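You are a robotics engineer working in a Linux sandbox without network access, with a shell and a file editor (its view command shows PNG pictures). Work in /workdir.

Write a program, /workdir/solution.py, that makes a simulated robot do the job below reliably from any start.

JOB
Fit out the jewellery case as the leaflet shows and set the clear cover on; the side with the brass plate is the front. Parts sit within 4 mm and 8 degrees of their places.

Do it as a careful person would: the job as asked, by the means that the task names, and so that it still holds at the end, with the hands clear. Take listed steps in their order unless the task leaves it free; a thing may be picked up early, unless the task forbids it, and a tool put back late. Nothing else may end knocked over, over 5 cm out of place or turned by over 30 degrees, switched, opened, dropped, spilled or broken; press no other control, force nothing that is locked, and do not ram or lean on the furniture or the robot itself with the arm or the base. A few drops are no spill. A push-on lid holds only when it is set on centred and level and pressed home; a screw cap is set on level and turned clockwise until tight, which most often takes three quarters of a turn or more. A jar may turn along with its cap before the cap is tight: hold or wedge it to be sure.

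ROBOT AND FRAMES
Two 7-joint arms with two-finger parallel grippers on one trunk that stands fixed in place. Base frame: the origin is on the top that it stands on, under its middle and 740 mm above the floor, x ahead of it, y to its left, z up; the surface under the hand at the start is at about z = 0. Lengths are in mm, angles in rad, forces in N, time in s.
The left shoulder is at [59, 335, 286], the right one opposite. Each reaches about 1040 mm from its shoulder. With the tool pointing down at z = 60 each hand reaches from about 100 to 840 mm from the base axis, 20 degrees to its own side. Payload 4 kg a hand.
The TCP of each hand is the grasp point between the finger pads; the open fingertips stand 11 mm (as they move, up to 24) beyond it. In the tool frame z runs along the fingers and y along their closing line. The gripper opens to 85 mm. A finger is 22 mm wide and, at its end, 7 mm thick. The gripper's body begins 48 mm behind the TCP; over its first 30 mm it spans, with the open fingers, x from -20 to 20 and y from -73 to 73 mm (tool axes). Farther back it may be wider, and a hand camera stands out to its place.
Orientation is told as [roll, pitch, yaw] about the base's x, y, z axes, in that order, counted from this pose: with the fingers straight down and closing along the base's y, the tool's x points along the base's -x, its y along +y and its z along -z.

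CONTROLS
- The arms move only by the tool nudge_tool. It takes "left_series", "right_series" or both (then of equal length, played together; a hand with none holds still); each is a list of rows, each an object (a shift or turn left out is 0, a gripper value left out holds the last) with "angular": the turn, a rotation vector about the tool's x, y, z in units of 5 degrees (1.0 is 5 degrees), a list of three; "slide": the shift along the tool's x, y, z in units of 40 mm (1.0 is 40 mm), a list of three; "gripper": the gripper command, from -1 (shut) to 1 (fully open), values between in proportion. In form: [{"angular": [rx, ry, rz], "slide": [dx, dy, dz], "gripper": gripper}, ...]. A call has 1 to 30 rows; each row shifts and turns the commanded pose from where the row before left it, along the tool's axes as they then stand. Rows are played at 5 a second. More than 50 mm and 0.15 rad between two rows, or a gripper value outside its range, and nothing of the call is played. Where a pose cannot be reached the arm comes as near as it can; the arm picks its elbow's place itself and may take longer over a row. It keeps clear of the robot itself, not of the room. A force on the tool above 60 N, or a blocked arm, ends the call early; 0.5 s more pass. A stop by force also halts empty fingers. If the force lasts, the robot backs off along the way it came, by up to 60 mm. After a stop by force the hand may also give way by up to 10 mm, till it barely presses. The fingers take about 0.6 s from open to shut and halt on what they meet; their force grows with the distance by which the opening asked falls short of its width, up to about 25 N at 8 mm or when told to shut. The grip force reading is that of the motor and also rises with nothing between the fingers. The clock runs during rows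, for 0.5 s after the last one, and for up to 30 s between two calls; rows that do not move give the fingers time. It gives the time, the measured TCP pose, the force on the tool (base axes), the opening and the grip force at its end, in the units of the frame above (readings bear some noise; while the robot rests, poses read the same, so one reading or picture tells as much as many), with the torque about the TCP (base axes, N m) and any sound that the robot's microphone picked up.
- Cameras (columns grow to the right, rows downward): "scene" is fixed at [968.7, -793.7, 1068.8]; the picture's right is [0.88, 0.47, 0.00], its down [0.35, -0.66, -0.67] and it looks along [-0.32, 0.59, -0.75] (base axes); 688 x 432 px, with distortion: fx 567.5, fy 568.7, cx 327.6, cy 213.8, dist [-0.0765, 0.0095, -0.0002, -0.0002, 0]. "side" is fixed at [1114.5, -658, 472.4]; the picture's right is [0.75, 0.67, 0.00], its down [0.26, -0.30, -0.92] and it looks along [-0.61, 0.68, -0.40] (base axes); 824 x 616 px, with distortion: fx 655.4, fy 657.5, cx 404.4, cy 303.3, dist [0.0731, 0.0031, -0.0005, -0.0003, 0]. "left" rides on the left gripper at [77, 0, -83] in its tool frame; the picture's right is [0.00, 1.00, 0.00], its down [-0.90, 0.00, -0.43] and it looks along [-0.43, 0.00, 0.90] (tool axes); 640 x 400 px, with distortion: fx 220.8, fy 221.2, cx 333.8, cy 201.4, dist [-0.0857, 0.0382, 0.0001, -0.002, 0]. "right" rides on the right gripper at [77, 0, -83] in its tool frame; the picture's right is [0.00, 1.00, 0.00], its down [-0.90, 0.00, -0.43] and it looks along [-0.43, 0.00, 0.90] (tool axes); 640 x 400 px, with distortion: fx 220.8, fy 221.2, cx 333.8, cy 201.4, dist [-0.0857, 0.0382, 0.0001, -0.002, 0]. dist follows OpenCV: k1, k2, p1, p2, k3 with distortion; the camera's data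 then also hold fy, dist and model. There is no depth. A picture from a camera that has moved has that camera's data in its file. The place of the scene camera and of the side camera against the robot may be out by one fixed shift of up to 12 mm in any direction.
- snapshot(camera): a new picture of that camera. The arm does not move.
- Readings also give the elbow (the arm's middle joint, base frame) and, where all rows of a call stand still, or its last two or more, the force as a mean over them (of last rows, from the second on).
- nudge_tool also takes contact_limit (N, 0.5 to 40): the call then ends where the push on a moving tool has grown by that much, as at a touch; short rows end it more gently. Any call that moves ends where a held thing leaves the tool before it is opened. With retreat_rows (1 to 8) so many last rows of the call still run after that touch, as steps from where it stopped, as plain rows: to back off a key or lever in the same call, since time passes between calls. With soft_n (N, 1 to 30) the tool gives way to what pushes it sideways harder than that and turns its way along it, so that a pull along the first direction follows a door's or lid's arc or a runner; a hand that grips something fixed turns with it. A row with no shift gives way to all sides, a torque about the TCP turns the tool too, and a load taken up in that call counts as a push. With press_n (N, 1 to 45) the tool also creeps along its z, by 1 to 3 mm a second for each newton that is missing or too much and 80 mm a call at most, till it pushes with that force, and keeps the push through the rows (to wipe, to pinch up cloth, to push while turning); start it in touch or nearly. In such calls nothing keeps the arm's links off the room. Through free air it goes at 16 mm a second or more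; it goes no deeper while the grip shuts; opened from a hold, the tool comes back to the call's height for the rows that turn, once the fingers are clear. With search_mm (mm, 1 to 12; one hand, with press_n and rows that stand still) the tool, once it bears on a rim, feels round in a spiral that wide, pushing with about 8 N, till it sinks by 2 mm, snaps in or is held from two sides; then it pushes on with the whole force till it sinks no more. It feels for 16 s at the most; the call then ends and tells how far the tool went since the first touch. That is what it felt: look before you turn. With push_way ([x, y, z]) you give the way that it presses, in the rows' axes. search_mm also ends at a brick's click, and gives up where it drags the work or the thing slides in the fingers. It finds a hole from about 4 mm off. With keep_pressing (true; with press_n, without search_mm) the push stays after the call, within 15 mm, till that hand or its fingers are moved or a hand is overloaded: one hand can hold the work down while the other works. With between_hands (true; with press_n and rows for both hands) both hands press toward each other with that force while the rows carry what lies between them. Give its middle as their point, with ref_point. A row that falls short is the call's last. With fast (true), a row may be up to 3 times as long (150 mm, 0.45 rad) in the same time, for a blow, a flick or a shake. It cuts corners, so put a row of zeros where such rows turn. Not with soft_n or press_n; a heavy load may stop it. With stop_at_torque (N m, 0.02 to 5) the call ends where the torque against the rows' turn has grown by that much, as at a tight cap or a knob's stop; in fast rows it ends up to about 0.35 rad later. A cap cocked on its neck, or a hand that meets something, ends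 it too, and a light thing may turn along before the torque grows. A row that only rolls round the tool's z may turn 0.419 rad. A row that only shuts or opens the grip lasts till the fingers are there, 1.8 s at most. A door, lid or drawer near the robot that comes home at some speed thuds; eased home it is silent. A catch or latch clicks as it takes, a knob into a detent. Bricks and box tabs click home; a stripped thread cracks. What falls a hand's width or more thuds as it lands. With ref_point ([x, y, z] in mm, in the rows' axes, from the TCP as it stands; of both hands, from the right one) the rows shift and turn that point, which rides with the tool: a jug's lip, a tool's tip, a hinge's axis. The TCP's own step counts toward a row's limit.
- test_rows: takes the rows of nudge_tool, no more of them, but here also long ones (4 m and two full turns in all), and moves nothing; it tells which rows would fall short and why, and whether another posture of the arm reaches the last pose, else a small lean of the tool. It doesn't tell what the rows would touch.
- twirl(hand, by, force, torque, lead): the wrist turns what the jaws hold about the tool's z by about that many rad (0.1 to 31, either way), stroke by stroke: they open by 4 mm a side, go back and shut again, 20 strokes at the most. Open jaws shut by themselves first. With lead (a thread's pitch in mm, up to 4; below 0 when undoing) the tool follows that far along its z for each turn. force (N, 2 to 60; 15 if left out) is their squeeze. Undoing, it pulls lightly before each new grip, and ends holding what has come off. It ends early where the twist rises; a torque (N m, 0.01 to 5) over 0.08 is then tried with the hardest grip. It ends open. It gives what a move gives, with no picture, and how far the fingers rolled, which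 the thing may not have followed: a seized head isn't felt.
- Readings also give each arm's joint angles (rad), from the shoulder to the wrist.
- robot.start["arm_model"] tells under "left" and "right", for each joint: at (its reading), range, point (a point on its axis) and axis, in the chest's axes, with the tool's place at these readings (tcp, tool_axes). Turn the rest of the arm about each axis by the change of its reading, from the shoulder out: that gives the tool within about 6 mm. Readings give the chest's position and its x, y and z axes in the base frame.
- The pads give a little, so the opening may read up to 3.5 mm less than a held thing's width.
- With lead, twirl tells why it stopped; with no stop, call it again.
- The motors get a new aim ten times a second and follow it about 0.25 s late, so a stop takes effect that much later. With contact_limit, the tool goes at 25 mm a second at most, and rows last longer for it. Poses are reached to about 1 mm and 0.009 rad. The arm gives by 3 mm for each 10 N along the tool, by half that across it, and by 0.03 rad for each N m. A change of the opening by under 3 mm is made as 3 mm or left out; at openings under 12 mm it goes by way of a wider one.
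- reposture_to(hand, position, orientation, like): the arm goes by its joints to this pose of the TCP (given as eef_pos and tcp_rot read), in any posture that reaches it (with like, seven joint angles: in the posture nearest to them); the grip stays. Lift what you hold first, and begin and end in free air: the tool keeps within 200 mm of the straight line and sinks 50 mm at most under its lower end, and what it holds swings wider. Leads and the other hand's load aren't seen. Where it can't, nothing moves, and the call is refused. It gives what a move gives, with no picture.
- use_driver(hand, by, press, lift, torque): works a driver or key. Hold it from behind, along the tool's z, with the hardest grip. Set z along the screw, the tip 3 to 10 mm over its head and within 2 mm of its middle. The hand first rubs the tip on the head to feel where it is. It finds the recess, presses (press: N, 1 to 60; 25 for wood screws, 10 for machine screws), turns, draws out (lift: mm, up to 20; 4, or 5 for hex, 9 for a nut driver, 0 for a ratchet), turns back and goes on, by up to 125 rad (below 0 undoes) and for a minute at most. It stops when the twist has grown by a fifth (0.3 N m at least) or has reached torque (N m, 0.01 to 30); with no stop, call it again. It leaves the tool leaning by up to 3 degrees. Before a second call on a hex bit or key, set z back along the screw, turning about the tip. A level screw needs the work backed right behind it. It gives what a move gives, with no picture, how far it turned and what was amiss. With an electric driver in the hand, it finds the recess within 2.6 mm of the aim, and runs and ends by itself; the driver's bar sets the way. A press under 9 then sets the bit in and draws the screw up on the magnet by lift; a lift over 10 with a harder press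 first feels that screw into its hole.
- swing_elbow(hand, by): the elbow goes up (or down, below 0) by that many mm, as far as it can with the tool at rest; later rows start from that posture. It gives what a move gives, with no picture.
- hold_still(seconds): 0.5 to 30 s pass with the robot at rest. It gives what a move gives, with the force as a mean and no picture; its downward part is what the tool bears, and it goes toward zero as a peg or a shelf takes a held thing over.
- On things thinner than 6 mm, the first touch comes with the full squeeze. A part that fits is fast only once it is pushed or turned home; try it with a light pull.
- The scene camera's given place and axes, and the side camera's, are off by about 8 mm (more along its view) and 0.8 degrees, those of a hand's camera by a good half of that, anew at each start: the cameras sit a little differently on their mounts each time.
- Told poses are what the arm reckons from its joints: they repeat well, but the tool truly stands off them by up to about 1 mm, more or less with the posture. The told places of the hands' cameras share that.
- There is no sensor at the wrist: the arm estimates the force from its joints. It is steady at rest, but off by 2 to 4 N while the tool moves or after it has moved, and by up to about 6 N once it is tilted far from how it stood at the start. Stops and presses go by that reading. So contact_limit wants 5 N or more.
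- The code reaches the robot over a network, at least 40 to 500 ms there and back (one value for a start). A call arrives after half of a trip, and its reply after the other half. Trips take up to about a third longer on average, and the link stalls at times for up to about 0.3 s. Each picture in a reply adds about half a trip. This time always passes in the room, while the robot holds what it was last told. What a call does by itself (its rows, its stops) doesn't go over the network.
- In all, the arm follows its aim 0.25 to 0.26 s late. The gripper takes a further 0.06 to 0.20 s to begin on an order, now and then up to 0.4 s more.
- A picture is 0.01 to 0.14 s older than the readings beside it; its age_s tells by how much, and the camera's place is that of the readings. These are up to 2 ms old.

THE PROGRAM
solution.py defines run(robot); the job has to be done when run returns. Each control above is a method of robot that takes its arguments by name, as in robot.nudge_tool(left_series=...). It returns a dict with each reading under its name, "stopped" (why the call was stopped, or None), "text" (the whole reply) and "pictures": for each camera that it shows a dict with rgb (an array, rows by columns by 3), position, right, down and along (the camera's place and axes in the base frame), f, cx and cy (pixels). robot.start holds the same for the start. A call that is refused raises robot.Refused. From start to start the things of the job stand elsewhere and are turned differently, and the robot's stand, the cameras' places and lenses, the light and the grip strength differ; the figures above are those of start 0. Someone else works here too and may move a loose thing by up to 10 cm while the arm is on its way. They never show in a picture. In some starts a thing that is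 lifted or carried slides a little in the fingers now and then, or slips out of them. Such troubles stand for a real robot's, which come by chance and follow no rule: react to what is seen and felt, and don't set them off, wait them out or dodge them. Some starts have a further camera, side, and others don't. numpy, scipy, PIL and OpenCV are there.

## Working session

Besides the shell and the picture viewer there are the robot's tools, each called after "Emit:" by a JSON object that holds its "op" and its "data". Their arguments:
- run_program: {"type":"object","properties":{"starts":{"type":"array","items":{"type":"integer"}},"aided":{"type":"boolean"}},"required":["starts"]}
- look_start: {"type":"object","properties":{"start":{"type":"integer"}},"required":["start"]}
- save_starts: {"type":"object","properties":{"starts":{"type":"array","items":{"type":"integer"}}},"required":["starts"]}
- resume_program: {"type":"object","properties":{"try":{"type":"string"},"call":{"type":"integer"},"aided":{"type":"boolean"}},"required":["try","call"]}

Start 0 reads:
clock: 0.0
left_eef_pos: [486.0, 244.3, 252.5]
left_tcp_rot: [-0.002, -0.002, 0.002]
left_ft_force: [0.0, 0.0, 0.0]
left_moment: [0.0, 0.0, 0.0]
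left_finger_gap: 85.2
left_grasp_force: 0.1
left_joint angles: [-0.244, 0.421, -0.634, 1.599, 0.26, 1.206, 2.698]
left_elbow: [221.8, 377.1, 671.2]
right_eef_pos: [417.8, -192.7, 323.1]
right_tcp_rot: [0.002, -0.002, -0.002]
right_ft_force: [0.0, 0.0, 0.0]
right_moment: [0.0, 0.0, 0.0]
right_finger_gap: 85.2
right_grasp_force: 0.1
right_joint angles: [-0.291, 0.278, -0.853, 1.585, 0.211, 1.375, 2.557]
right_elbow: [162.9, -368.8, 692.0]
chest position: [0.0, 0.1, 285.8]
chest axes: [[1.0, -0.0004, 0.0], [0.0004, 1.0, 0.0], [0.0, 0.0, 1.0]]
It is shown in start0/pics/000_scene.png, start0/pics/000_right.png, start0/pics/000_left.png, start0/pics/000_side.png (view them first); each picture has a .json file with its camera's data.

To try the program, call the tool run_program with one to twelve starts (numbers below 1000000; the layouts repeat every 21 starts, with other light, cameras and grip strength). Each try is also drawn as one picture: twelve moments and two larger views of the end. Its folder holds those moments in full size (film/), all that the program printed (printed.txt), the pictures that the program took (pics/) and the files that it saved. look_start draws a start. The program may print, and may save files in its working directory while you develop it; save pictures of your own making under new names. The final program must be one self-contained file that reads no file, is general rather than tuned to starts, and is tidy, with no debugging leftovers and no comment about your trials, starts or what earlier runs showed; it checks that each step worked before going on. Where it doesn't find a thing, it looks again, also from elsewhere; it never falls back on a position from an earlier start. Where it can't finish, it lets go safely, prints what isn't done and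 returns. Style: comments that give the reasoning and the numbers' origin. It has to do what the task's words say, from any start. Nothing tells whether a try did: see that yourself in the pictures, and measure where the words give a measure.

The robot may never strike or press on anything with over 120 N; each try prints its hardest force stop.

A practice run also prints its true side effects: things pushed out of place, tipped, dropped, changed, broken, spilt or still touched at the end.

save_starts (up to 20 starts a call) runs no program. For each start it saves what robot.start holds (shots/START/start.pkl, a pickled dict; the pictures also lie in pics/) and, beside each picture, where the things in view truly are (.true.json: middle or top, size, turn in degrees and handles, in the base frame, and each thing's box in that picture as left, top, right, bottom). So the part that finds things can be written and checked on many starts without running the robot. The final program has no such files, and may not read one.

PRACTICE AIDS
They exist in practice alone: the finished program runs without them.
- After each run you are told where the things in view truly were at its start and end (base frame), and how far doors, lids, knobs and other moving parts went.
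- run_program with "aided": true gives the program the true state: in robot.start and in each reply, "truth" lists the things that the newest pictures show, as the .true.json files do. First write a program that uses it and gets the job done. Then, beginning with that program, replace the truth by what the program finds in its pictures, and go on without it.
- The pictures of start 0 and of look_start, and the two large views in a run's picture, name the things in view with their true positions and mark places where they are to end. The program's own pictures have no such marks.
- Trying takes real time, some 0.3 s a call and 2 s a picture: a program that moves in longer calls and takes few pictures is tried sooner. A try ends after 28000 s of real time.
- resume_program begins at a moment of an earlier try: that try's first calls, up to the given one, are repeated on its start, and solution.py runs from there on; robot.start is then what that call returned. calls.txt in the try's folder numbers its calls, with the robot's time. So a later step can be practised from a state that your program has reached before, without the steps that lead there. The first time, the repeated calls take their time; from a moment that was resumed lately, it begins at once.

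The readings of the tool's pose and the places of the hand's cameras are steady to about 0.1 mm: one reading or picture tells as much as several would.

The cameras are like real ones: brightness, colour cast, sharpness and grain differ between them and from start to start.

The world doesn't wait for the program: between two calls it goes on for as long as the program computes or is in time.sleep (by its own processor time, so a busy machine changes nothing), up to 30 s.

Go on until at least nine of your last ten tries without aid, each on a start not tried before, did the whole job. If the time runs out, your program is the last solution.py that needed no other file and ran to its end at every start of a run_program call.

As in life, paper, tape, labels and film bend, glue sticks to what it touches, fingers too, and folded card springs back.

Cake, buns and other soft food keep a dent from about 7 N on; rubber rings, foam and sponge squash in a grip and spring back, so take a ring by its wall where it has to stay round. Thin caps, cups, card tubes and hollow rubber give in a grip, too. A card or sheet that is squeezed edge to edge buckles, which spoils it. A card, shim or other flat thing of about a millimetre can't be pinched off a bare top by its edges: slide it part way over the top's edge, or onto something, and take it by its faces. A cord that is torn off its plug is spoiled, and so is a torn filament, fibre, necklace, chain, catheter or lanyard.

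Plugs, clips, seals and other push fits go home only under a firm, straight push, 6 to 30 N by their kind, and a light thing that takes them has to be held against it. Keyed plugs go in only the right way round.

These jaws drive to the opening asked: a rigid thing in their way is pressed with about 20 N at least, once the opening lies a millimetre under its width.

```bash
cd /workdir; ls -laR . | head -50; cat start0/pics/*.json | head -150; nproc; free -g; python3 -c "import sys, cv2, scipy, numpy; print(sys.version, cv2.__version__, scipy.__version__, numpy.__version__)"
```

```text
.:
total 16
drwxr-xr-x  4 agent agent 4096 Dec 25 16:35 .
drwxr-xr-x 22 root  root  4096 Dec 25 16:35 ..
drwxr-xr-x  2 agent agent 4096 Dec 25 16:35 pics
drwxr-xr-x  3 agent agent 4096 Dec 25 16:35 start0

./pics:
total 8
drwxr-xr-x 2 agent agent 4096 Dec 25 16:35 .
drwxr-xr-x 4 agent agent 4096 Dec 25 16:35 ..

./start0:
total 12
drwxr-xr-x 3 agent agent 4096 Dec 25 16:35 .
drwxr-xr-x 4 agent agent 4096 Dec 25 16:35 ..
drwxr-xr-x 2 agent agent 4096 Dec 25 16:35 pics

./start0/pics:
total 1960
drwxr-xr-x 2 agent agent   4096 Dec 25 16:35 .
drwxr-xr-x 3 agent agent   4096 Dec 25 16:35 ..
-rw-r--r-- 1 agent agent    272 Jan  1  1970 000_left.json
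-rw-r--r-- 1 agent agent 352958 Jan  1  1970 000_left.png
-rw-r--r-- 1 agent agent    269 Jan  1  1970 000_right.json
-rw-r--r-- 1 agent agent 353266 Jan  1  1970 000_right.png
-rw-r--r-- 1 agent agent    274 Jan  1  1970 000_scene.json
-rw-r--r-- 1 agent agent 468647 Jan  1  1970 000_scene.png
-rw-r--r-- 1 agent agent    275 Jan  1  1970 000_side.json
-rw-r--r-- 1 agent agent 795844 Jan  1  1970 000_side.png
{"position": [409.7, 244.8, 336.6], "right": [-0.0023, 1.0, -0.0014], "down": [0.9016, 0.0027, 0.4326], "along": [0.4326, -0.0002, -0.9016], "f": 220.8, "cx": 333.8, "cy": 201.4, "fy": 221.2, "dist": [-0.0857, 0.0382, 0.0001, -0.002, 0], "model": "radial", "age_s": 0.035}{"position": [340.2, -193.5, 405.3], "right": [0.0004, 1.0, 0.0022], "down": [0.902, -0.0014, 0.4316], "along": [0.4316, 0.0019, -0.902], "f": 220.8, "cx": 333.8, "cy": 201.4, "fy": 221.2, "dist": [-0.0857, 0.0382, 0.0001, -0.002, 0], "model": "radial", "age_s": 0.041}{"position": [968.7, -793.7, 1068.8], "right": [0.8814, 0.4723, 0.0], "down": [0.352, -0.6568, -0.6669], "along": [-0.315, 0.5878, -0.7452], "f": 567.5, "cx": 327.6, "cy": 213.8, "fy": 568.7, "dist": [-0.0765, 0.0095, -0.0002, -0.0002, 0], "model": "radial", "age_s": 0.026}{"position": [1114.5, -658.0, 472.4], "right": [0.7453, 0.6667, 0.0], "down": [0.2645, -0.2958, -0.9179], "along": [-0.6119, 0.6841, -0.3968], "f": 655.4, "cx": 404.4, "cy": 303.3, "fy": 657.5, "dist": [0.0731, 0.0031, -0.0005, -0.0003, 0], "model": "radial", "age_s": 0.046}2
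               total        used        free      shared  buff/cache   available
Mem:               3           0           3           0           0           3
Swap:              0           0           0
3.13.15 (main, Aug  5 2026, 12:25:43) [GCC 15.3.0] 4.12.0 1.16.1 2.3.5
```

View /workdir/start0/pics/000_scene.png

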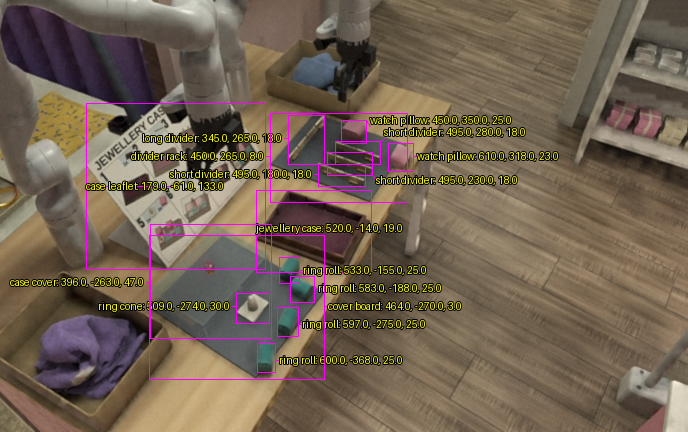

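View /workdir/start0/pics/000_right.png

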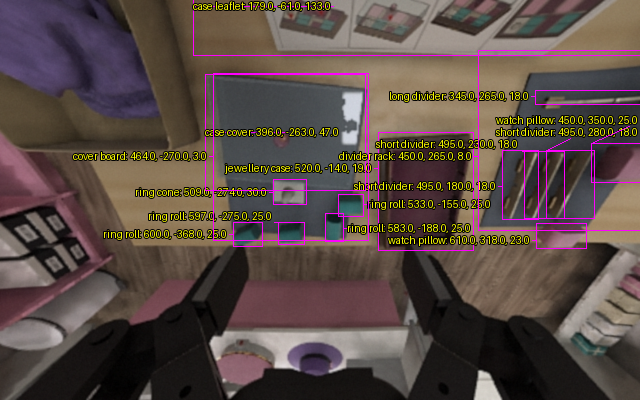

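View /workdir/start0/pics/000_left.png

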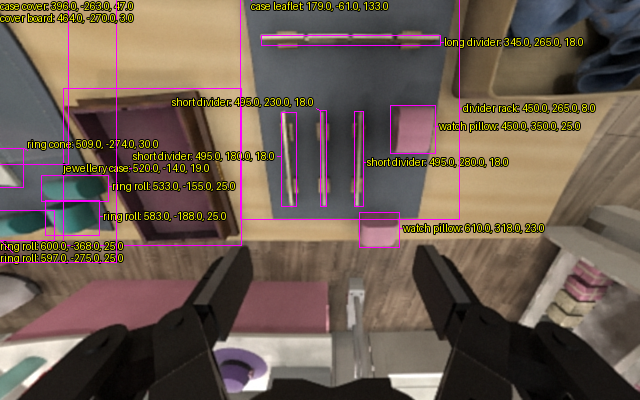

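View /workdir/start0/pics/000_side.png

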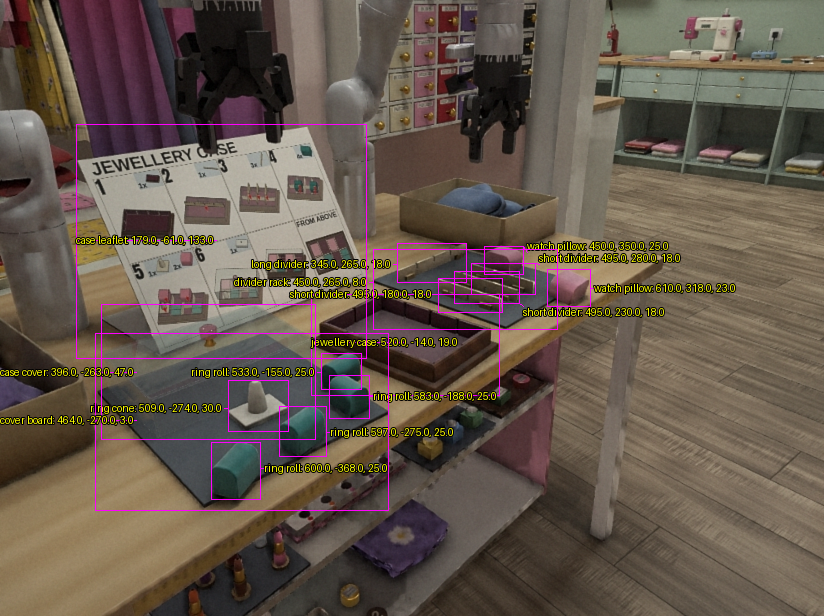

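Emit:
{"op": "save_starts", "data": {"starts": [0,1,2,3,4,5,6,7,8,9,10,11,12,13,14,15,16,17,18,19]}}

```text
shots/0: start.pkl, pics/000_scene.true.json, pics/000_right.true.json, pics/000_left.true.json, pics/000_side.true.json
shots/1: start.pkl, pics/000_scene.true.json, pics/000_right.true.json, pics/000_left.true.json, pics/000_side.true.json
shots/2: start.pkl, pics/000_scene.true.json, pics/000_right.true.json, pics/000_left.true.json, pics/000_side.true.json
shots/3: start.pkl, pics/000_scene.true.json, pics/000_right.true.json, pics/000_left.true.json, pics/000_side.true.json
shots/4: start.pkl, pics/000_scene.true.json, pics/000_right.true.json, pics/000_left.true.json, pics/000_side.true.json
shots/5: start.pkl, pics/000_scene.true.json, pics/000_right.true.json, pics/000_left.true.json, pics/000_side.true.json
shots/6: start.pkl, pics/000_scene.true.json, pics/000_right.true.json, pics/000_left.true.json, pics/000_side.true.json
shots/7: start.pkl, pics/000_scene.true.json, pics/000_right.true.json, pics/000_left.true.json, pics/000_side.true.json
shots/8: start.pkl, pics/000_scene.true.json, pics/000_right.true.json, pics/000_left.true.json, pics/000_side.true.json
shots/9: start.pkl, pics/000_scene.true.json, pics/000_right.true.json, pics/000_left.true.json, pics/000_side.true.json
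shots/10: start.pkl, pics/000_scene.true.json, pics/000_right.true.json, pics/000_left.true.json, pics/000_side.true.json
shots/11: start.pkl, pics/000_scene.true.json, pics/000_right.true.json, pics/000_left.true.json, pics/000_side.true.json
shots/12: start.pkl, pics/000_scene.true.json, pics/000_right.true.json, pics/000_left.true.json, pics/000_side.true.json
shots/13: start.pkl, pics/000_scene.true.json, pics/000_right.true.json, pics/000_left.true.json, pics/000_side.true.json
shots/14: start.pkl, pics/000_scene.true.json, pics/000_right.true.json, pics/000_left.true.json, pics/000_side.true.json
shots/15: start.pkl, pics/000_scene.true.json, pics/000_right.true.json, pics/000_left.true.json, pics/000_side.true.json
shots/16: start.pkl, pics/000_scene.true.json, pics/000_right.true.json, pics/000_left.true.json, pics/000_side.true.json
shots/17: start.pkl, pics/000_scene.true.json, pics/000_right.true.json, pics/000_left.true.json, pics/000_side.true.json
shots/18: start.pkl, pics/000_scene.true.json, pics/000_right.true.json, pics/000_left.true.json, pics/000_side.true.json
shots/19: start.pkl, pics/000_scene.true.json, pics/000_right.true.json, pics/000_left.true.json, pics/000_side.true.json
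```

Emit:
{"op": "look_start", "data": {"start": 1}}

```text
clock: 0.0
left_eef_pos: [489.3, 483.7, 258.3]
left_tcp_rot: [0.0, 0.0, 0.0]
left_ft_force: [0.0, 0.0, 0.0]
left_moment: [0.0, 0.0, 0.0]
left_finger_gap: 85.1
left_grasp_force: 0.1
left_joint angles: [0.192, 0.464, 0.82, 1.548, -0.351, 1.281, -2.464]
left_elbow: [250.9, 301.1, 659.9]
right_eef_pos: [488.2, -534.0, 300.6]
right_tcp_rot: [0.0, 0.002, -0.002]
right_ft_force: [0.0, 0.0, 0.0]
right_moment: [0.0, 0.0, 0.0]
right_finger_gap: 85.1
right_grasp_force: 0.0
right_joint angles: [0.028, 0.466, 0.764, 1.382, -0.319, 1.421, -2.412]
right_elbow: [252.9, -332.1, 659.9]
chest position: [0.1, 0.1, 285.8]
chest axes: [[1.0, -0.0004, 0.0], [0.0004, 1.0, 0.0], [0.0, 0.0, 1.0]]
pictures: runs/002_start1/pics/000_scene.png, runs/002_start1/pics/000_right.png, runs/002_start1/pics/000_left.png, runs/002_start1/pics/000_side.png
```

Emit:
{"op": "save_starts", "data": {"starts": [20,21,22,23,24,25,26,27,28,29,30,31,32,33,34,35,36,37,38,39]}}

```text
shots/20: start.pkl, pics/000_scene.true.json, pics/000_right.true.json, pics/000_left.true.json, pics/000_side.true.json
shots/21: start.pkl, pics/000_scene.true.json, pics/000_right.true.json, pics/000_left.true.json, pics/000_side.true.json
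shots/22: start.pkl, pics/000_scene.true.json, pics/000_right.true.json, pics/000_left.true.json, pics/000_side.true.json
shots/23: start.pkl, pics/000_scene.true.json, pics/000_right.true.json, pics/000_left.true.json, pics/000_side.true.json
shots/24: start.pkl, pics/000_scene.true.json, pics/000_right.true.json, pics/000_left.true.json, pics/000_side.true.json
shots/25: start.pkl, pics/000_scene.true.json, pics/000_right.true.json, pics/000_left.true.json, pics/000_side.true.json
shots/26: start.pkl, pics/000_scene.true.json, pics/000_right.true.json, pics/000_left.true.json, pics/000_side.true.json
shots/27: start.pkl, pics/000_scene.true.json, pics/000_right.true.json, pics/000_left.true.json, pics/000_side.true.json
shots/28: start.pkl, pics/000_scene.true.json, pics/000_right.true.json, pics/000_left.true.json, pics/000_side.true.json
shots/29: start.pkl, pics/000_scene.true.json, pics/000_right.true.json, pics/000_left.true.json, pics/000_side.true.json
shots/30: start.pkl, pics/000_scene.true.json, pics/000_right.true.json, pics/000_left.true.json, pics/000_side.true.json
shots/31: start.pkl, pics/000_scene.true.json, pics/000_right.true.json, pics/000_left.true.json, pics/000_side.true.json
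shots/32: start.pkl, pics/000_scene.true.json, pics/000_right.true.json, pics/000_left.true.json, pics/000_side.true.json
shots/33: start.pkl, pics/000_scene.true.json, pics/000_right.true.json, pics/000_left.true.json, pics/000_side.true.json
shots/34: start.pkl, pics/000_scene.true.json, pics/000_right.true.json, pics/000_left.true.json, pics/000_side.true.json
shots/35: start.pkl, pics/000_scene.true.json, pics/000_right.true.json, pics/000_left.true.json, pics/000_side.true.json
shots/36: start.pkl, pics/000_scene.true.json, pics/000_right.true.json, pics/000_left.true.json, pics/000_side.true.json
shots/37: start.pkl, pics/000_scene.true.json, pics/000_right.true.json, pics/000_left.true.json, pics/000_side.true.json
shots/38: start.pkl, pics/000_scene.true.json, pics/000_right.true.json, pics/000_left.true.json, pics/000_side.true.json
shots/39: start.pkl, pics/000_scene.true.json, pics/000_right.true.json, pics/000_left.true.json, pics/000_side.true.json
```

```bash
cd /workdir; ls shots/0 shots/0/pics; cat shots/0/pics/000_scene.true.json; echo; python3 -c "
import pickle
d=pickle.load(open('shots/0/start.pkl','rb'))
for k,v in d.items():
    if k=='pictures':
        for c,p in v.items(): print(c,{a:(b.shape if hasattr(b,'shape') else b) for a,b in p.items()})
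    else: print(k,':',v)
"
```

```text
shots/0:
pics
start.pkl

shots/0/pics:
000_left.json
000_left.png
000_left.true.json
000_right.json
000_right.png
000_right.true.json
000_scene.json
000_scene.png
000_scene.true.json
000_side.json
000_side.png
000_side.true.json
{"time_s": 0.0, "things": [{"name": "jewellery case", "centre": [520.0, -14.0, 19.0], "size": [234.0, 164.0, 38.0], "yaw": -176.0, "tilt": 0, "foot_top_z": [0.0, 38.0], "box": [256, 190, 371, 272]}, {"name": "long divider", "centre": [345.0, 265.0, 18.0], "size": [205.0, 4.0, 24.0], "yaw": 90.0, "tilt": 0, "foot_top_z": [6.0, 30.0], "box": [288, 115, 324, 164]}, {"name": "short divider", "centre": [495.0, 180.0, 18.0], "size": [135.0, 4.0, 24.0], "yaw": 180.0, "tilt": 0, "foot_top_z": [6.0, 30.0], "box": [318, 164, 365, 186]}, {"name": "short divider", "centre": [495.0, 230.0, 18.0], "size": [135.0, 4.0, 24.0], "yaw": 180.0, "tilt": 0, "foot_top_z": [6.0, 30.0], "box": [327, 152, 372, 175]}, {"name": "short divider", "centre": [495.0, 280.0, 18.0], "size": [135.0, 4.0, 24.0], "yaw": 180.0, "tilt": 0, "foot_top_z": [6.0, 30.0], "box": [335, 141, 380, 164]}, {"name": "ring roll", "centre": [600.0, -368.0, 25.0], "size": [45.0, 30.0, 37.0], "yaw": -66.0, "tilt": 0, "foot_top_z": [6.0, 43.0], "box": [257, 343, 275, 372]}, {"name": "ring roll", "centre": [597.0, -275.0, 25.0], "size": [45.0, 30.0, 37.0], "yaw": -82.0, "tilt": 0, "foot_top_z": [6.0, 43.0], "box": [277, 307, 298, 336]}, {"name": "ring roll", "centre": [533.0, -155.0, 25.0], "size": [45.0, 30.0, 37.0], "yaw": 93.0, "tilt": 0, "foot_top_z": [6.0, 43.0], "box": [279, 257, 299, 283]}, {"name": "ring roll", "centre": [583.0, -188.0, 25.0], "size": [45.0, 30.0, 37.0], "yaw": 174.0, "tilt": 0, "foot_top_z": [6.0, 43.0], "box": [290, 276, 314, 302]}, {"name":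 "watch pillow", "centre": [610.0, 318.0, 23.0], "size": [45.0, 60.0, 37.0], "yaw": -178.0, "tilt": 13, "foot_top_z": [0.0, 46.0], "box": [388, 143, 413, 171]}, {"name": "watch pillow", "centre": [450.0, 350.0, 25.0], "size": [45.0, 60.0, 37.0], "yaw": 90.0, "tilt": 0, "foot_top_z": [6.0, 43.0], "box": [341, 120, 366, 143]}, {"name": "ring cone", "centre": [509.0, -274.0, 30.0], "size": [45.0, 60.0, 47.0], "yaw": 174.0, "tilt": 0, "foot_top_z": [6.0, 53.0], "box": [236, 293, 269, 323]}, {"name": "case cover", "centre": [396.0, -263.0, 47.0], "size": [224.0, 154.0, 82.0], "yaw": 84.0, "tilt": 0, "foot_top_z": [6.0, 88.0], "box": [150, 224, 271, 338]}, {"name": "divider rack", "centre": [450.0, 265.0, 8.0], "size": [250.0, 300.0, 15.0], "yaw": 90.0, "tilt": 0, "foot_top_z": [0.0, 15.0], "box": [270, 113, 407, 202]}, {"name": "cover board", "centre": [464.0, -270.0, 3.0], "size": [250.0, 300.0, 6.0], "yaw": 84.0, "tilt": 0, "foot_top_z": [0.0, 6.0], "box": [149, 235, 324, 379]}, {"name": "case leaflet", "centre": [179.0, -61.0, 133.0], "size": [420.0, 193.0, 265.0], "yaw": 89.0, "tilt": 0, "foot_top_z": [0.0, 265.0], "box": [86, 103, 265, 269]}]}
stopped : None
text : clock: 0.0
left_eef_pos: [486.0, 244.3, 252.5]
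left_tcp_rot: [-0.002, -0.002, 0.002]
left_ft_force: [0.0, 0.0, 0.0]
left_moment: [0.0, 0.0, 0.0]
left_finger_gap: 85.2
left_grasp_force: 0.1
left_joint angles: [-0.244, 0.421, -0.634, 1.599, 0.26, 1.206, 2.698]
left_elbow: [221.8, 377.1, 671.2]
right_eef_pos: [417.8, -192.7, 323.1]
right_tcp_rot: [0.002, -0.002, -0.002]
right_ft_force: [0.0, 0.0, 0.0]
right_moment: [0.0, 0.0, 0.0]
right_finger_gap: 85.2
right_grasp_force: 0.1
right_joint angles: [-0.291, 0.278, -0.853, 1.585, 0.211, 1.375, 2.557]
right_elbow: [162.9, -368.8, 692.0]
chest position: [0.0, 0.1, 285.8]
chest axes: [[1.0, -0.0004, 0.0], [0.0004, 1.0, 0.0], [0.0, 0.0, 1.0]]
clock : 0.0
left_eef_pos : [486.0, 244.3, 252.5]
left_tcp_rot : [-0.002, -0.002, 0.002]
left_ft_force : [0.0, 0.0, 0.0]
left_moment : [0.0, 0.0, 0.0]
left_finger_gap : 85.2
left_grasp_force : 0.1
left_joint angles : [-0.244, 0.421, -0.634, 1.599, 0.26, 1.206, 2.698]
left_elbow : [221.8, 377.1, 671.2]
right_eef_pos : [417.8, -192.7, 323.1]
right_tcp_rot : [0.002, -0.002, -0.002]
right_ft_force : [0.0, 0.0, 0.0]
right_moment : [0.0, 0.0, 0.0]
right_finger_gap : 85.2
right_grasp_force : 0.1
right_joint angles : [-0.291, 0.278, -0.853, 1.585, 0.211, 1.375, 2.557]
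right_elbow : [162.9, -368.8, 692.0]
chest position : [0.0, 0.1, 285.8]
chest axes : [[1.0, -0.0004, 0.0], [0.0004, 1.0, 0.0], [0.0, 0.0, 1.0]]
scene {'position': (3,), 'right': (3,), 'down': (3,), 'along': (3,), 'f': 567.5, 'cx': 327.6, 'cy': 213.8, 'fy': 568.7, 'dist': (5,), 'model': 'radial', 'age_s': 0.026, 'rgb': (432, 688, 3)}
right {'position': (3,), 'right': (3,), 'down': (3,), 'along': (3,), 'f': 220.8, 'cx': 333.8, 'cy': 201.4, 'fy': 221.2, 'dist': (5,), 'model': 'radial', 'age_s': 0.041, 'rgb': (400, 640, 3)}
left {'position': (3,), 'right': (3,), 'down': (3,), 'along': (3,), 'f': 220.8, 'cx': 333.8, 'cy': 201.4, 'fy': 221.2, 'dist': (5,), 'model': 'radial', 'age_s': 0.035, 'rgb': (400, 640, 3)}
side {'position': (3,), 'right': (3,), 'down': (3,), 'along': (3,), 'f': 655.4, 'cx': 404.4, 'cy': 303.3, 'fy': 657.5, 'dist': (5,), 'model': 'radial', 'age_s': 0.046, 'rgb': (616, 824, 3)}
arm_model : {'left': {'at': [-0.24347, 0.42045, -0.6339, 1.59785, 0.26023, 1.20672, 2.69828], 'range': [[-3.05433, 3.05433], [-2.19911, 2.19911], [-3.05433, 3.05433], [0.03491, 2.53073], [-3.05433, 3.05433], [-2.04204, 2.04204], [-3.05433, 3.05433]], 'point': [[60.0, 330.0, -128.3], [58.7, 335.2, 0.0], [140.5, 362.1, 192.1], [221.7, 377.0, 385.7], [395.9, 287.8, 313.6], [485.4, 245.3, 276.1], [485.6, 244.8, 108.7]], 'axis': [[0.0, 0.0, -1.0], [-0.2411, 0.9705, 0.0], [0.3961, 0.0984, 0.9129], [0.3305, 0.9123, -0.2417], [0.8456, -0.4, -0.3535], [0.4273, 0.9041, -0.001], [0.0021, -0.0021, -1.0]], 'slides': [False, False, False, False, False, False, False], 'tcp': [485.9, 244.5, -33.4], 'tool_axes': [[-1.0, -0.0018, -0.0021], [-0.0018, 1.0, -0.0021], [0.0021, -0.0021, -1.0]]}, 'right': {'at': [-0.29077, 0.27681, -0.85277, 1.58476, 0.21101, 1.37462, 2.55621], 'range': [[-3.05433, 3.05433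], [-2.19911, 2.19911], [-3.05433, 3.05433], [0.03491, 2.53073], [-3.05433, 3.05433], [-2.04204, 2.04204], [-3.05433, 3.05433]], 'point': [[60.0, -330.0, -128.3], [58.5, -335.1, 0.0], [111.7, -357.7, 202.4], [163.6, -368.9, 406.1], [331.0, -250.8, 367.1], [417.6, -193.3, 346.6], [417.7, -193.0, 179.2]], 'axis': [[0.0, 0.0, 1.0], [0.2867, 0.958, 0.0], [-0.2619, 0.0784, -0.9619], [-0.5053, 0.838, 0.2058], [-0.8185, -0.541, 0.1933], [-0.5514, 0.8343, 0.0004], [-0.0011, -0.0012, 1.0]], 'slides': [False, False, False, False, False, False, False], 'tcp': [417.8, -192.8, 37.1], 'tool_axes': [[-1.0, 0.0013, -0.0011], [0.0013, 1.0, 0.0012], [0.0011, 0.0012, -1.0]]}}
```

View /workdir/runs/002_start1/pics/000_side.png

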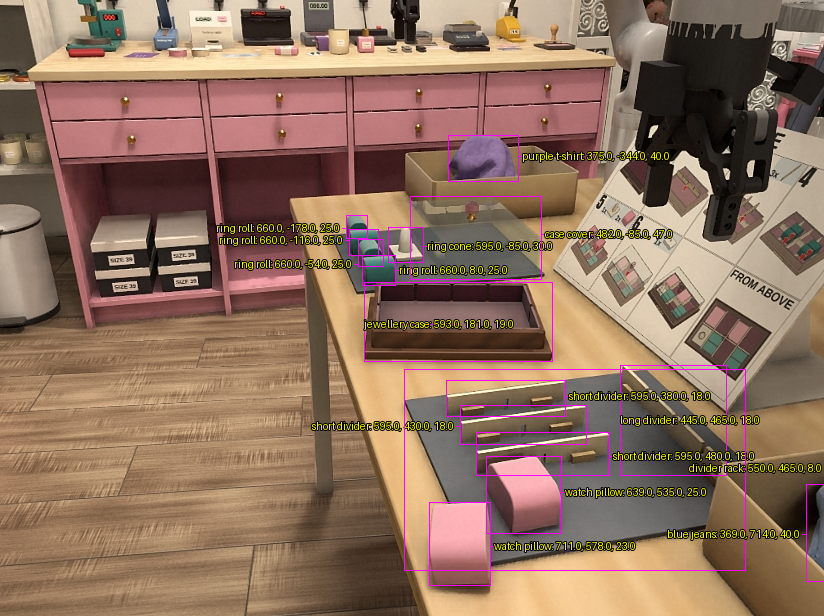

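```bash
cd /workdir; mkdir -p dev; cat > dev/truth.py <<'E'
import json,glob,sys,pickle
def truth(s):
    out={}
    for f in sorted(glob.glob(f'/workdir/shots/{s}/pics/*.true.json')):
        for t in json.load(open(f))['things']:
            out[(t['name'],tuple(t['centre']))]=t
    return list(out.values())
if __name__=='__main__':
  for s in map(int,sys.argv[1:]):
    d=pickle.load(open(f'/workdir/shots/{s}/start.pkl','rb'))
    print('== start',s,list(d['pictures']),d['left_eef_pos'],d['right_eef_pos'], d['pictures']['scene']['position'], d['pictures']['left']['f'])
    for t in sorted(truth(s),key=lambda t:t['name']):
        print('  ',t['name'],t['centre'],t['size'],t['yaw'],t['tilt'],t['foot_top_z'],{k:v for k,v in t.items() if k not in('name','centre','size','yaw','tilt','foot_top_z','box')} or '')
E
python3 dev/truth.py 0 1 2 3 4 5 6 7 8 9 10
```

```text
== start 0 ['scene', 'right', 'left', 'side'] [486.0, 244.3, 252.5] [417.8, -192.7, 323.1] [ 968.7 -793.7 1068.8] 220.8
   case cover [396.0, -263.0, 47.0] [224.0, 154.0, 82.0] 84.0 0 [6.0, 88.0] 
   case leaflet [179.0, -61.0, 133.0] [420.0, 193.0, 265.0] 89.0 0 [0.0, 265.0] 
   cover board [464.0, -270.0, 3.0] [250.0, 300.0, 6.0] 84.0 0 [0.0, 6.0] 
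   divider rack [450.0, 265.0, 8.0] [250.0, 300.0, 15.0] 90.0 0 [0.0, 15.0] 
   jewellery case [520.0, -14.0, 19.0] [234.0, 164.0, 38.0] -176.0 0 [0.0, 38.0] 
   long divider [345.0, 265.0, 18.0] [205.0, 4.0, 24.0] 90.0 0 [6.0, 30.0] 
   ring cone [509.0, -274.0, 30.0] [45.0, 60.0, 47.0] 174.0 0 [6.0, 53.0] 
   ring roll [600.0, -368.0, 25.0] [45.0, 30.0, 37.0] -66.0 0 [6.0, 43.0] 
   ring roll [597.0, -275.0, 25.0] [45.0, 30.0, 37.0] -82.0 0 [6.0, 43.0] 
   ring roll [533.0, -155.0, 25.0] [45.0, 30.0, 37.0] 93.0 0 [6.0, 43.0] 
   ring roll [583.0, -188.0, 25.0] [45.0, 30.0, 37.0] 174.0 0 [6.0, 43.0] 
   short divider [495.0, 180.0, 18.0] [135.0, 4.0, 24.0] 180.0 0 [6.0, 30.0] 
   short divider [495.0, 230.0, 18.0] [135.0, 4.0, 24.0] 180.0 0 [6.0, 30.0] 
   short divider [495.0, 280.0, 18.0] [135.0, 4.0, 24.0] 180.0 0 [6.0, 30.0] 
   watch pillow [610.0, 318.0, 23.0] [45.0, 60.0, 37.0] -178.0 13 [0.0, 46.0] 
   watch pillow [450.0, 350.0, 25.0] [45.0, 60.0, 37.0] 90.0 0 [6.0, 43.0] 
== start 1 ['scene', 'right', 'left', 'side'] [489.3, 483.7, 258.3] [488.2, -534.0, 300.6] [1083.7 -528.7  968.8] 220.8Traceback (most recent call last):
  File "/workdir/dev/truth.py", line 13, in <module>
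    print('  ',t['name'],t['centre'],t['size'],t['yaw'],t['tilt'],t['foot_top_z'],{k:v for k,v in t.items() if k not in('name','centre','size','yaw','tilt','foot_top_z','box')} or '')
                                     ~^^^^^^^^
KeyError: 'size'
```

```bash
cd /workdir; cat > dev/truth.py <<'E'
import json,glob,sys,pickle
def truth(s):
    out={}
    for f in sorted(glob.glob(f'/workdir/shots/{s}/pics/*.true.json')):
        for t in json.load(open(f))['things']:
            out[(t['name'],tuple(t.get('centre',())))]=t
    return list(out.values())
if __name__=='__main__':
  for s in map(int,sys.argv[1:]):
    d=pickle.load(open(f'/workdir/shots/{s}/start.pkl','rb'))
    print('== start',s,list(d['pictures'])[3:],d['left_eef_pos'],d['right_eef_pos'], d['pictures']['scene']['position'], d['pictures']['left']['f'])
    g={}
    for t in sorted(truth(s),key=lambda t:t['name']):
        if 'size' not in t: continue
        c=t['centre']
        g.setdefault((t['name'],tuple(int(v) for v in t['size'])),[]).append(f"({c[0]:.0f},{c[1]:.0f},{c[2]:.0f}|{t['yaw']:.0f}"+(f" T{t['tilt']}" if t['tilt'] else '')+")")
    print('   '+'; '.join(f"{k[0].split()[-1] if 'divider'!=k[0].split()[-1] else k[0].split()[0]}{k[1] if s==0 or 1 else ''} {''.join(v)}".replace(', ',',') for k,v in g.items()))
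E
python3 dev/truth.py $(seq 0 22)
```

```text
== start 0 ['side'] [486.0, 244.3, 252.5] [417.8, -192.7, 323.1] [ 968.7 -793.7 1068.8] 220.8
   cover(224,154,82) (396,-263,47|84); leaflet(420,193,265) (179,-61,133|89); board(250,300,6) (464,-270,3|84); rack(250,300,15) (450,265,8|90); case(234,164,38) (520,-14,19|-176); long(205,4,24) (345,265,18|90); cone(45,60,47) (509,-274,30|174); roll(45,30,37) (600,-368,25|-66)(597,-275,25|-82)(533,-155,25|93)(583,-188,25|174); short(135,4,24) (495,180,18|180)(495,230,18|180)(495,280,18|180); pillow(45,60,37) (610,318,23|-178 T13)(450,350,25|90)
== start 1 ['side'] [489.3, 483.7, 258.3] [488.2, -534.0, 300.6] [1083.7 -528.7  968.8] 220.8
   cover(224,154,82) (482,-85,47|90); rack(250,300,15) (550,465,8|90); case(234,164,38) (593,181,19|-14); long(205,4,24) (445,465,18|90); cone(45,60,47) (595,-85,30|180); roll(45,30,37) (660,-178,25|90)(660,-116,25|180)(660,-54,25|90)(660,8,25|180); short(135,4,24) (595,380,18|180)(595,430,18|180)(595,480,18|180); pillow(45,60,37) (711,578,23|-20 T10)(639,535,25|2)
== start 2 ['side'] [424.9, 175.2, 251.3] [432.5, -156.5, 308.4] [702.3 466.6 920.8] 220.8
   cover(224,154,82) (382,-285,47|90); leaflet(420,193,265) (177,18,133|92); board(250,300,6) (450,-285,3|90); rack(250,300,15) (449,249,8|89); case(234,164,38) (530,8,19|-179); long(205,4,24) (344,251,18|89); cone(45,60,47) (495,-285,30|180); roll(45,30,37) (515,-391,25|-163)(607,-348,23|-160 T13)(560,-254,25|90)(541,-170,25|-119); short(135,4,24) (492,163,18|179)(493,213,18|179)(494,263,18|179); pillow(45,60,37) (533,319,25|38)(451,334,25|89)
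== start 3 ['side'] [449.0, 437.8, 263.7] [457.7, -40.9, 250.8] [933.2 797.2 790.4] 220.8
   cover(224,154,82) (482,-85,47|90); leaflet(420,193,265) (284,238,133|91); board(250,300,6) (550,-85,3|90); rack(250,300,15) (550,465,8|90); case(234,164,38) (544,178,19|-84); long(205,4,24) (445,465,18|90); cone(45,60,47) (595,-85,30|180); roll(45,30,37) (605,-183,25|-82)(734,-128,15|72 T90)(681,-48,25|-97)(678,24,25|-75); short(135,4,24) (595,380,18|180)(595,430,18|180)(595,480,18|180); pillow(45,60,37) (630,533,25|-56)(550,550,25|90)
== start 4 ['side'] [504.5, 202.1, 295.9] [436.1, -146.5, 258.6] [ 860.1 -495.4  902.9] 220.8
   cover(224,154,82) (382,-285,47|90); leaflet(420,193,265) (169,0,133|89); board(250,300,6) (450,-285,3|90); rack(250,300,15) (450,265,8|90); case(234,164,38) (474,-10,19|-87); long(205,4,24) (345,265,18|90); cone(45,60,47) (495,-285,30|-180); roll(45,30,37) (589,-401,25|63)(606,-317,24|131 T14)(560,-254,25|90)(586,-181,25|-32); short(135,4,24) (495,180,18|180)(495,230,18|180)(495,280,18|180); pillow(45,60,37) (552,331,25|138)(450,350,25|90)
== start 5 ['side'] [486.3, 472.2, 284.3] [374.8, -24.6, 328.5] [1180.7  696.4  730. ] 220.8
   cover(224,154,82) (482,-85,47|90); leaflet(420,193,265) (280,228,133|91); rack(250,300,15) (550,465,8|90); case(234,164,38) (556,192,19|96); long(205,4,24) (445,465,18|90); cone(45,60,47) (595,-85,30|180); roll(45,30,37) (634,-195,25|126)(708,-200,23|37 T12)(668,-31,25|-175)(596,-22,25|4); short(135,4,24) (595,380,18|180)(595,430,18|180)(595,480,18|180); pillow(45,60,37) (677,553,25|-46)(529,554,25|-43)
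== start 6 ['side'] [434.0, 152.0, 255.4] [417.3, -193.8, 340.4] [1097.4 -655.2  675.3] 220.8
   cover(224,154,82) (432,-335,47|90); leaflet(420,193,265) (220,-39,133|89); board(250,300,6) (500,-335,3|90); rack(250,300,15) (500,215,8|90); case(234,164,38) (510,-65,19|87); long(205,4,24) (395,215,18|90); cone(45,60,47) (545,-335,30|180); roll(45,30,37) (562,-427,25|88)(610,-366,25|180)(646,-197,22|-94 T11)(539,-229,25|89); short(135,4,24) (545,130,18|180)(545,180,18|180)(545,230,18|180); pillow(45,60,37) (660,350,22|83 T12)(575,297,25|-114)
== start 7 ['side'] [474.6, 387.4, 260.6] [375.0, -33.3, 311.3] [ 859.5 -386.2  858.6] 220.8
   cover(224,154,82) (482,-85,47|90); leaflet(420,193,265) (286,221,133|90); board(250,300,6) (550,-85,3|90); rack(250,300,15) (550,465,8|90); case(234,164,38) (583,185,19|-89); long(205,4,24) (445,465,18|90); cone(45,60,47) (595,-85,30|180); roll(45,30,37) (606,-180,25|6)(743,-189,15|-99 T90)(593,8,25|87)(675,-35,25|106); short(135,4,24) (595,380,18|180)(595,430,18|180)(595,480,18|180); pillow(45,60,37) (683,562,25|100)(550,550,25|90)
== start 8 ['side'] [437.5, 141.7, 318.8] [417.4, -193.4, 343.5] [1146.6 -558.   723.3] 220.8
   cover(224,154,82) (480,-276,47|90); leaflet(420,193,265) (283,24,133|89); board(250,300,6) (548,-276,3|90); rack(250,300,15) (550,265,8|90); case(234,164,38) (529,-6,19|99); long(205,4,24) (445,265,18|90); cone(45,60,47) (593,-276,30|-180); roll(45,30,37) (623,-379,25|61)(683,-324,25|106)(658,-244,25|90)(657,-182,25|-180); short(135,4,24) (595,180,18|-180)(595,230,18|-180)(595,280,18|-180); pillow(45,60,37) (707,337,24|-70 T9)(561,367,25|105)
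== start 9 ['side'] [443.8, 433.0, 278.5] [372.6, -50.2, 347.2] [ 914.5 -276.1  902.1] 220.8
   cover(224,154,82) (482,-85,47|90); leaflet(420,193,265) (273,216,133|93); rack(250,300,15) (550,465,8|90); case(234,164,38) (560,208,19|178); long(205,4,24) (445,465,18|90); cone(45,60,47) (595,-85,30|180); roll(45,30,37) (652,-183,25|-163)(660,-116,25|180)(695,18,25|-178)(603,26,25|-36); short(135,4,24) (595,380,18|-180)(595,430,18|-180)(595,480,18|-180); pillow(45,60,37) (642,570,25|142)(520,547,25|-107)
== start 10 ['side'] [454.4, 442.2, 301.7] [487.3, -539.2, 295.1] [ 860.  -625.3  963.8] 220.8
   cover(224,154,82) (482,-85,47|90); leaflet(420,193,265) (269,258,133|86); rack(250,300,15) (550,465,8|90); case(234,164,38) (606,155,19|173); long(205,4,24) (445,465,18|90); cone(45,60,47) (595,-85,30|180); roll(45,30,37) (660,-178,25|90)(660,-116,25|180)(660,-54,25|90)(660,8,25|180); short(135,4,24) (595,380,18|180)(595,430,18|180)(595,480,18|180); pillow(45,60,37) (707,587,24|129 T9)(550,550,25|90)
== start 11 ['side'] [431.0, 160.2, 299.7] [526.4, -260.5, 275.7] [885.7 514.2 801.3] 220.8
   cover(224,154,82) (390,-276,47|91); leaflet(420,193,265) (168,-12,133|93); board(250,300,6) (458,-275,3|91); rack(250,300,15) (450,265,8|90); case(234,164,38) (525,-9,19|90); long(205,4,24) (345,265,18|90); cone(45,60,47) (503,-274,30|-179); roll(45,30,37) (604,-420,21|93 T9)(533,-367,25|44)(568,-242,25|91)(511,-182,25|-30); short(135,4,24) (495,180,18|-180)(495,230,18|-180)(495,280,18|-180); pillow(45,60,37) (510,356,25|-24)(404,341,25|-76)
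== start 12 ['side'] [452.9, 433.4, 311.1] [374.8, -33.5, 318.5] [806.2 736.3 895.1] 220.8
   cover(224,154,82) (482,-85,47|90); leaflet(420,193,265) (272,217,133|91); board(250,300,6) (550,-85,3|90); rack(250,300,15) (548,456,8|90); case(234,164,38) (533,205,19|13); long(205,4,24) (443,456,18|90); cone(45,60,47) (595,-85,30|180); roll(45,30,37) (660,-178,25|90)(660,-116,25|180)(599,15,25|132)(742,13,15|-90 T90); short(135,4,24) (593,371,18|180)(593,421,18|180)(593,471,18|180); pillow(45,60,37) (693,548,25|-156)(561,553,25|-124)
== start 13 ['side'] [364.4, 280.1, 343.1] [453.4, -76.3, 295.9] [1085.2 -266.5  848. ] 220.8
   cover(224,154,82) (482,-85,47|90); leaflet(420,193,265) (272,231,133|94); board(250,300,6) (550,-85,3|90); case(234,164,38) (543,196,19|87); long(205,4,24) (445,465,18|90); cone(45,60,47) (601,-130,30|11); roll(45,30,37) (698,-126,25|108)(607,-204,25|108)(660,-54,25|90)(620,18,25|50); short(135,4,24) (595,380,18|180)(595,430,18|180)(595,480,18|180); pillow(45,60,37) (655,569,25|-79)(571,533,25|47)
== start 14 ['side'] [410.1, 208.2, 278.3] [501.4, -209.8, 255.5] [1010.  -686.1 1134. ] 220.8
   cover(224,154,82) (382,-285,47|90); leaflet(420,193,265) (172,-5,133|91); board(250,300,6) (450,-285,3|90); rack(250,300,15) (450,265,8|90); case(234,164,38) (491,3,19|94); long(205,4,24) (345,265,18|90); cone(45,60,47) (495,-285,30|180); roll(45,30,37) (543,-375,25|-90)(560,-316,25|180)(560,-254,25|90)(559,-156,24|-127 T14); short(135,4,24) (495,180,18|180)(495,230,18|180)(495,280,18|180); pillow(45,60,37) (584,346,25|-58)(396,334,25|-137)
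== start 15 ['side'] [490.5, 417.7, 276.0] [490.6, -532.2, 314.8] [1457.1 -829.1  897.9] 220.8
   cover(224,154,82) (482,-85,47|90); leaflet(420,193,265) (275,238,133|92); rack(250,300,15) (550,465,8|90); case(234,164,38) (585,198,19|163); long(205,4,24) (445,465,18|90); cone(45,60,47) (679,-197,30|-22); roll(45,30,37) (611,-177,25|-62)(660,-116,25|180)(660,-54,25|90)(661,50,23|-74 T12); short(135,4,24) (595,380,18|180)(595,430,18|180)(595,480,18|180); pillow(45,60,37) (626,540,25|-124)(519,540,25|143)
== start 16 ['side'] [419.4, 188.8, 348.6] [502.4, -206.2, 291.1] [981.6 624.2 708.2] 220.8
   cover(224,154,82) (482,-285,47|90); leaflet(420,193,265) (272,-88,133|92); board(250,300,6) (550,-285,3|90); rack(250,300,15) (550,265,8|90); case(234,164,38) (519,-25,19|-171); long(205,4,24) (445,265,18|90); cone(45,60,47) (595,-285,30|180); roll(45,30,37) (615,-395,25|-39)(675,-298,25|99)(697,-240,25|9)(660,-192,25|180); short(135,4,24) (595,180,18|180)(595,230,18|180)(595,280,18|180); pillow(45,60,37) (617,330,25|-1)(550,350,25|90)
== start 17 ['side'] [499.7, 379.2, 336.4] [376.4, -0.6, 332.7] [ 972.  -292.6  879.3] 220.8
   cover(224,154,82) (482,-85,47|90); leaflet(420,193,265) (279,213,133|89); board(250,300,6) (550,-85,3|90); rack(250,300,15) (550,465,8|90); case(234,164,38) (549,205,19|92); long(205,4,24) (445,465,18|90); cone(45,60,47) (595,-85,30|180); roll(45,30,37) (705,-176,24|38 T14)(600,-175,25|32)(660,-54,25|90)(650,53,22|-160 T12); short(135,4,24) (595,380,18|180)(595,430,18|180)(595,480,18|180); pillow(45,60,37) (677,562,25|28)(504,559,25|74)
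== start 18 ['side'] [445.8, 111.7, 300.9] [452.8, -301.3, 313.9] [658.7 668.  663.3] 220.8
   cover(224,154,82) (408,-329,47|90); leaflet(420,193,265) (167,13,133|89); board(250,300,6) (476,-329,3|90); rack(250,300,15) (450,215,8|90); case(234,164,38) (472,-50,19|89); long(205,4,24) (345,215,18|90); cone(45,60,47) (526,-394,30|1); roll(45,30,37) (587,-421,25|90)(525,-324,25|62)(586,-297,25|90)(540,-225,25|-135); short(135,4,24) (495,130,18|180)(495,180,18|180)(495,230,18|180); pillow(45,60,37) (550,300,25|90)(402,284,25|-138)
== start 19 ['side'] [428.0, 167.9, 343.6] [427.6, -169.1, 340.8] [ 904.2 -530.   869.4] 220.8
   cover(224,154,82) (482,-285,47|90); leaflet(420,193,265) (272,-45,133|87); board(250,300,6) (550,-285,3|90); rack(250,300,15) (550,265,8|90); case(234,164,38) (496,-9,19|85); long(205,4,24) (445,265,18|90); cone(45,60,47) (595,-285,30|180); roll(45,30,37) (642,-394,25|-167)(665,-302,25|98)(688,-237,25|-53)(660,-147,23|46 T10); short(135,4,24) (595,180,18|180)(595,230,18|180)(595,280,18|180); pillow(45,60,37) (650,350,25|90)(550,350,25|90)
== start 20 ['side'] [416.3, 196.4, 349.3] [402.3, -222.7, 284.7] [ 838.8 -472.   915.9] 220.8
   cover(224,154,82) (391,-275,47|89); leaflet(420,193,265) (177,-2,133|90); board(250,300,6) (459,-277,3|89); rack(250,300,15) (450,265,8|90); case(234,164,38) (512,-10,19|95); long(205,4,24) (345,265,18|90); cone(45,60,47) (504,-277,30|179); roll(45,30,37) (595,-344,25|93)(505,-372,25|-122)(599,-233,25|-111)(530,-184,25|-72); short(135,4,24) (495,180,18|180)(495,230,18|180)(495,280,18|180); pillow(45,60,37) (613,392,22|-172 T12)(468,332,25|-98)
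== start 21 ['side'] [428.9, 165.9, 292.2] [476.9, -260.8, 306.8] [1017.5 -739.3 1091.5] 220.8
   cover(224,154,82) (396,-263,47|84); leaflet(420,193,265) (179,-61,133|89); board(250,300,6) (464,-270,3|84); rack(250,300,15) (450,265,8|90); case(234,164,38) (520,-14,19|-176); long(205,4,24) (345,265,18|90); cone(45,60,47) (509,-274,30|174); roll(45,30,37) (600,-368,25|-66)(597,-275,25|-82)(533,-155,25|93)(583,-188,25|174); short(135,4,24) (495,180,18|180)(495,230,18|180)(495,280,18|180); pillow(45,60,37) (610,318,23|-178 T13)(450,350,25|90)
== start 22 ['side'] [452.6, 455.2, 341.5] [452.2, -84.6, 341.0] [1068.2 -166.3  924.8] 220.8
   cover(224,154,82) (482,-85,47|90); leaflet(420,193,265) (275,225,133|92); board(250,300,6) (550,-85,3|90); rack(250,300,15) (550,465,8|90); case(234,164,38) (593,181,19|-14); long(205,4,24) (445,465,18|90); cone(45,60,47) (595,-85,30|180); roll(45,30,37) (660,-178,25|90)(660,-116,25|180)(660,-54,25|90)(660,8,25|180); short(135,4,24) (595,380,18|180)(595,430,18|180)(595,480,18|180); pillow(45,60,37) (711,578,23|-20 T10)(639,535,25|2)
```

```bash
cd /workdir; cat > dev/mont.py <<'E'
import sys,cv2,numpy as np
def mont(ims,cols,out,w=None,labels=None):
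    h0=max(i.shape[0] for i in ims); w0=max(i.shape[1] for i in ims)
    if w: h0=int(h0*w/w0); 
    rows=(len(ims)+cols-1)//cols
    W=w or w0
    M=np.zeros((rows*h0,cols*W,3),np.uint8)
    for k,i in enumerate(ims):
        if i.ndim==2: i=cv2.cvtColor(i,cv2.COLOR_GRAY2BGR)
        if w: 
            s=min(W/i.shape[1],h0/i.shape[0]); i=cv2.resize(i,None,fx=s,fy=s,interpolation=cv2.INTER_AREA if s<1 else cv2.INTER_CUBIC)[:h0,:W]
        i=i.copy()
        if labels: cv2.putText(i,str(labels[k]),(4,16),0,0.55,(0,255,255),2)
        M[k//cols*h0:k//cols*h0+i.shape[0],k%cols*W:k%cols*W+i.shape[1]]=i
    cv2.imwrite(out,M)
if __name__=='__main__':
    out,cols,w=sys.argv[1],int(sys.argv[2]),int(sys.argv[3])
    mont([cv2.imread(f) for f in sys.argv[4:]],cols,out,w or None,[f.split('/')[-3][-10:]+'/'+f.split('/')[-1][:-4] for f in sys.argv[4:]])
E
mkdir -p v; python3 dev/mont.py v/a.png 2 0 shots/{0,3,4,7}/pics/000_side.png; python3 dev/mont.py v/b.png 3 0 shots/{0,1,2,3,4,5,6,7,8}/pics/000_scene.png; python3 dev/truth.py $(seq 23 39) | grep ==
```

```text
== start 23 ['side'] [512.2, 181.6, 244.3] [425.9, -174.1, 304.0] [ 875.8 -729.9  644.2] 220.8
== start 24 ['side'] [490.1, 369.8, 309.2] [376.0, -15.3, 349.1] [ 934.3 -467.3  747.6] 220.8
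== start 25 ['side'] [429.5, 163.4, 286.4] [416.5, -195.3, 343.1] [ 954.8 -895.3 1004.9] 220.8
== start 26 ['side'] [473.8, 394.6, 322.3] [376.4, -2.8, 292.0] [1258.4 -581.3  991.9] 220.8
== start 27 ['side'] [443.2, 124.0, 255.1] [459.1, -291.3, 305.5] [791.7 547.9 884.9] 220.8
== start 28 ['side'] [505.3, 404.7, 279.9] [372.3, -486.0, 321.1] [1232.4 -520.3  867.1] 220.8
== start 29 ['side'] [431.1, 160.0, 273.0] [493.5, -230.4, 304.3] [ 962.8 -696.7  694.6] 220.8
== start 30 ['side'] [536.8, 434.3, 247.7] [457.7, -42.6, 258.4] [ 925.  -505.5  669. ] 220.8
== start 31 ['side'] [454.7, 422.3, 306.6] [486.7, -539.7, 277.3] [1131.9  752.   781.6] 220.8
== start 32 ['side'] [436.0, 145.2, 341.8] [427.2, -170.4, 329.5] [ 945.5 -609.   719. ] 220.8
== start 33 ['side'] [436.0, 324.9, 349.0] [455.8, -60.8, 282.7] [1004.9  907.2  619.2] 220.8
== start 34 ['side'] [503.4, 373.5, 241.6] [375.7, -16.0, 340.8] [1050.7 -167.6  926.2] 220.8
== start 35 ['side'] [424.9, 175.5, 315.0] [415.9, -196.3, 351.7] [ 747.2 -707.3  721.3] 220.8
== start 36 ['side'] [482.6, 399.9, 252.2] [373.5, -43.6, 326.9] [1261.7 -691.   837.8] 220.8
== start 37 ['side'] [428.0, 168.1, 317.2] [501.1, -210.4, 245.3] [1166.4  532.1  660.5] 220.8
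== start 38 ['side'] [516.8, 494.5, 244.2] [457.0, -54.7, 273.7] [1184.3  698.5  724.6] 220.8
== start 39 ['side'] [431.8, 158.6, 341.3] [422.5, -181.4, 325.1] [ 950.3 -839.7 1042.6] 220.8
```

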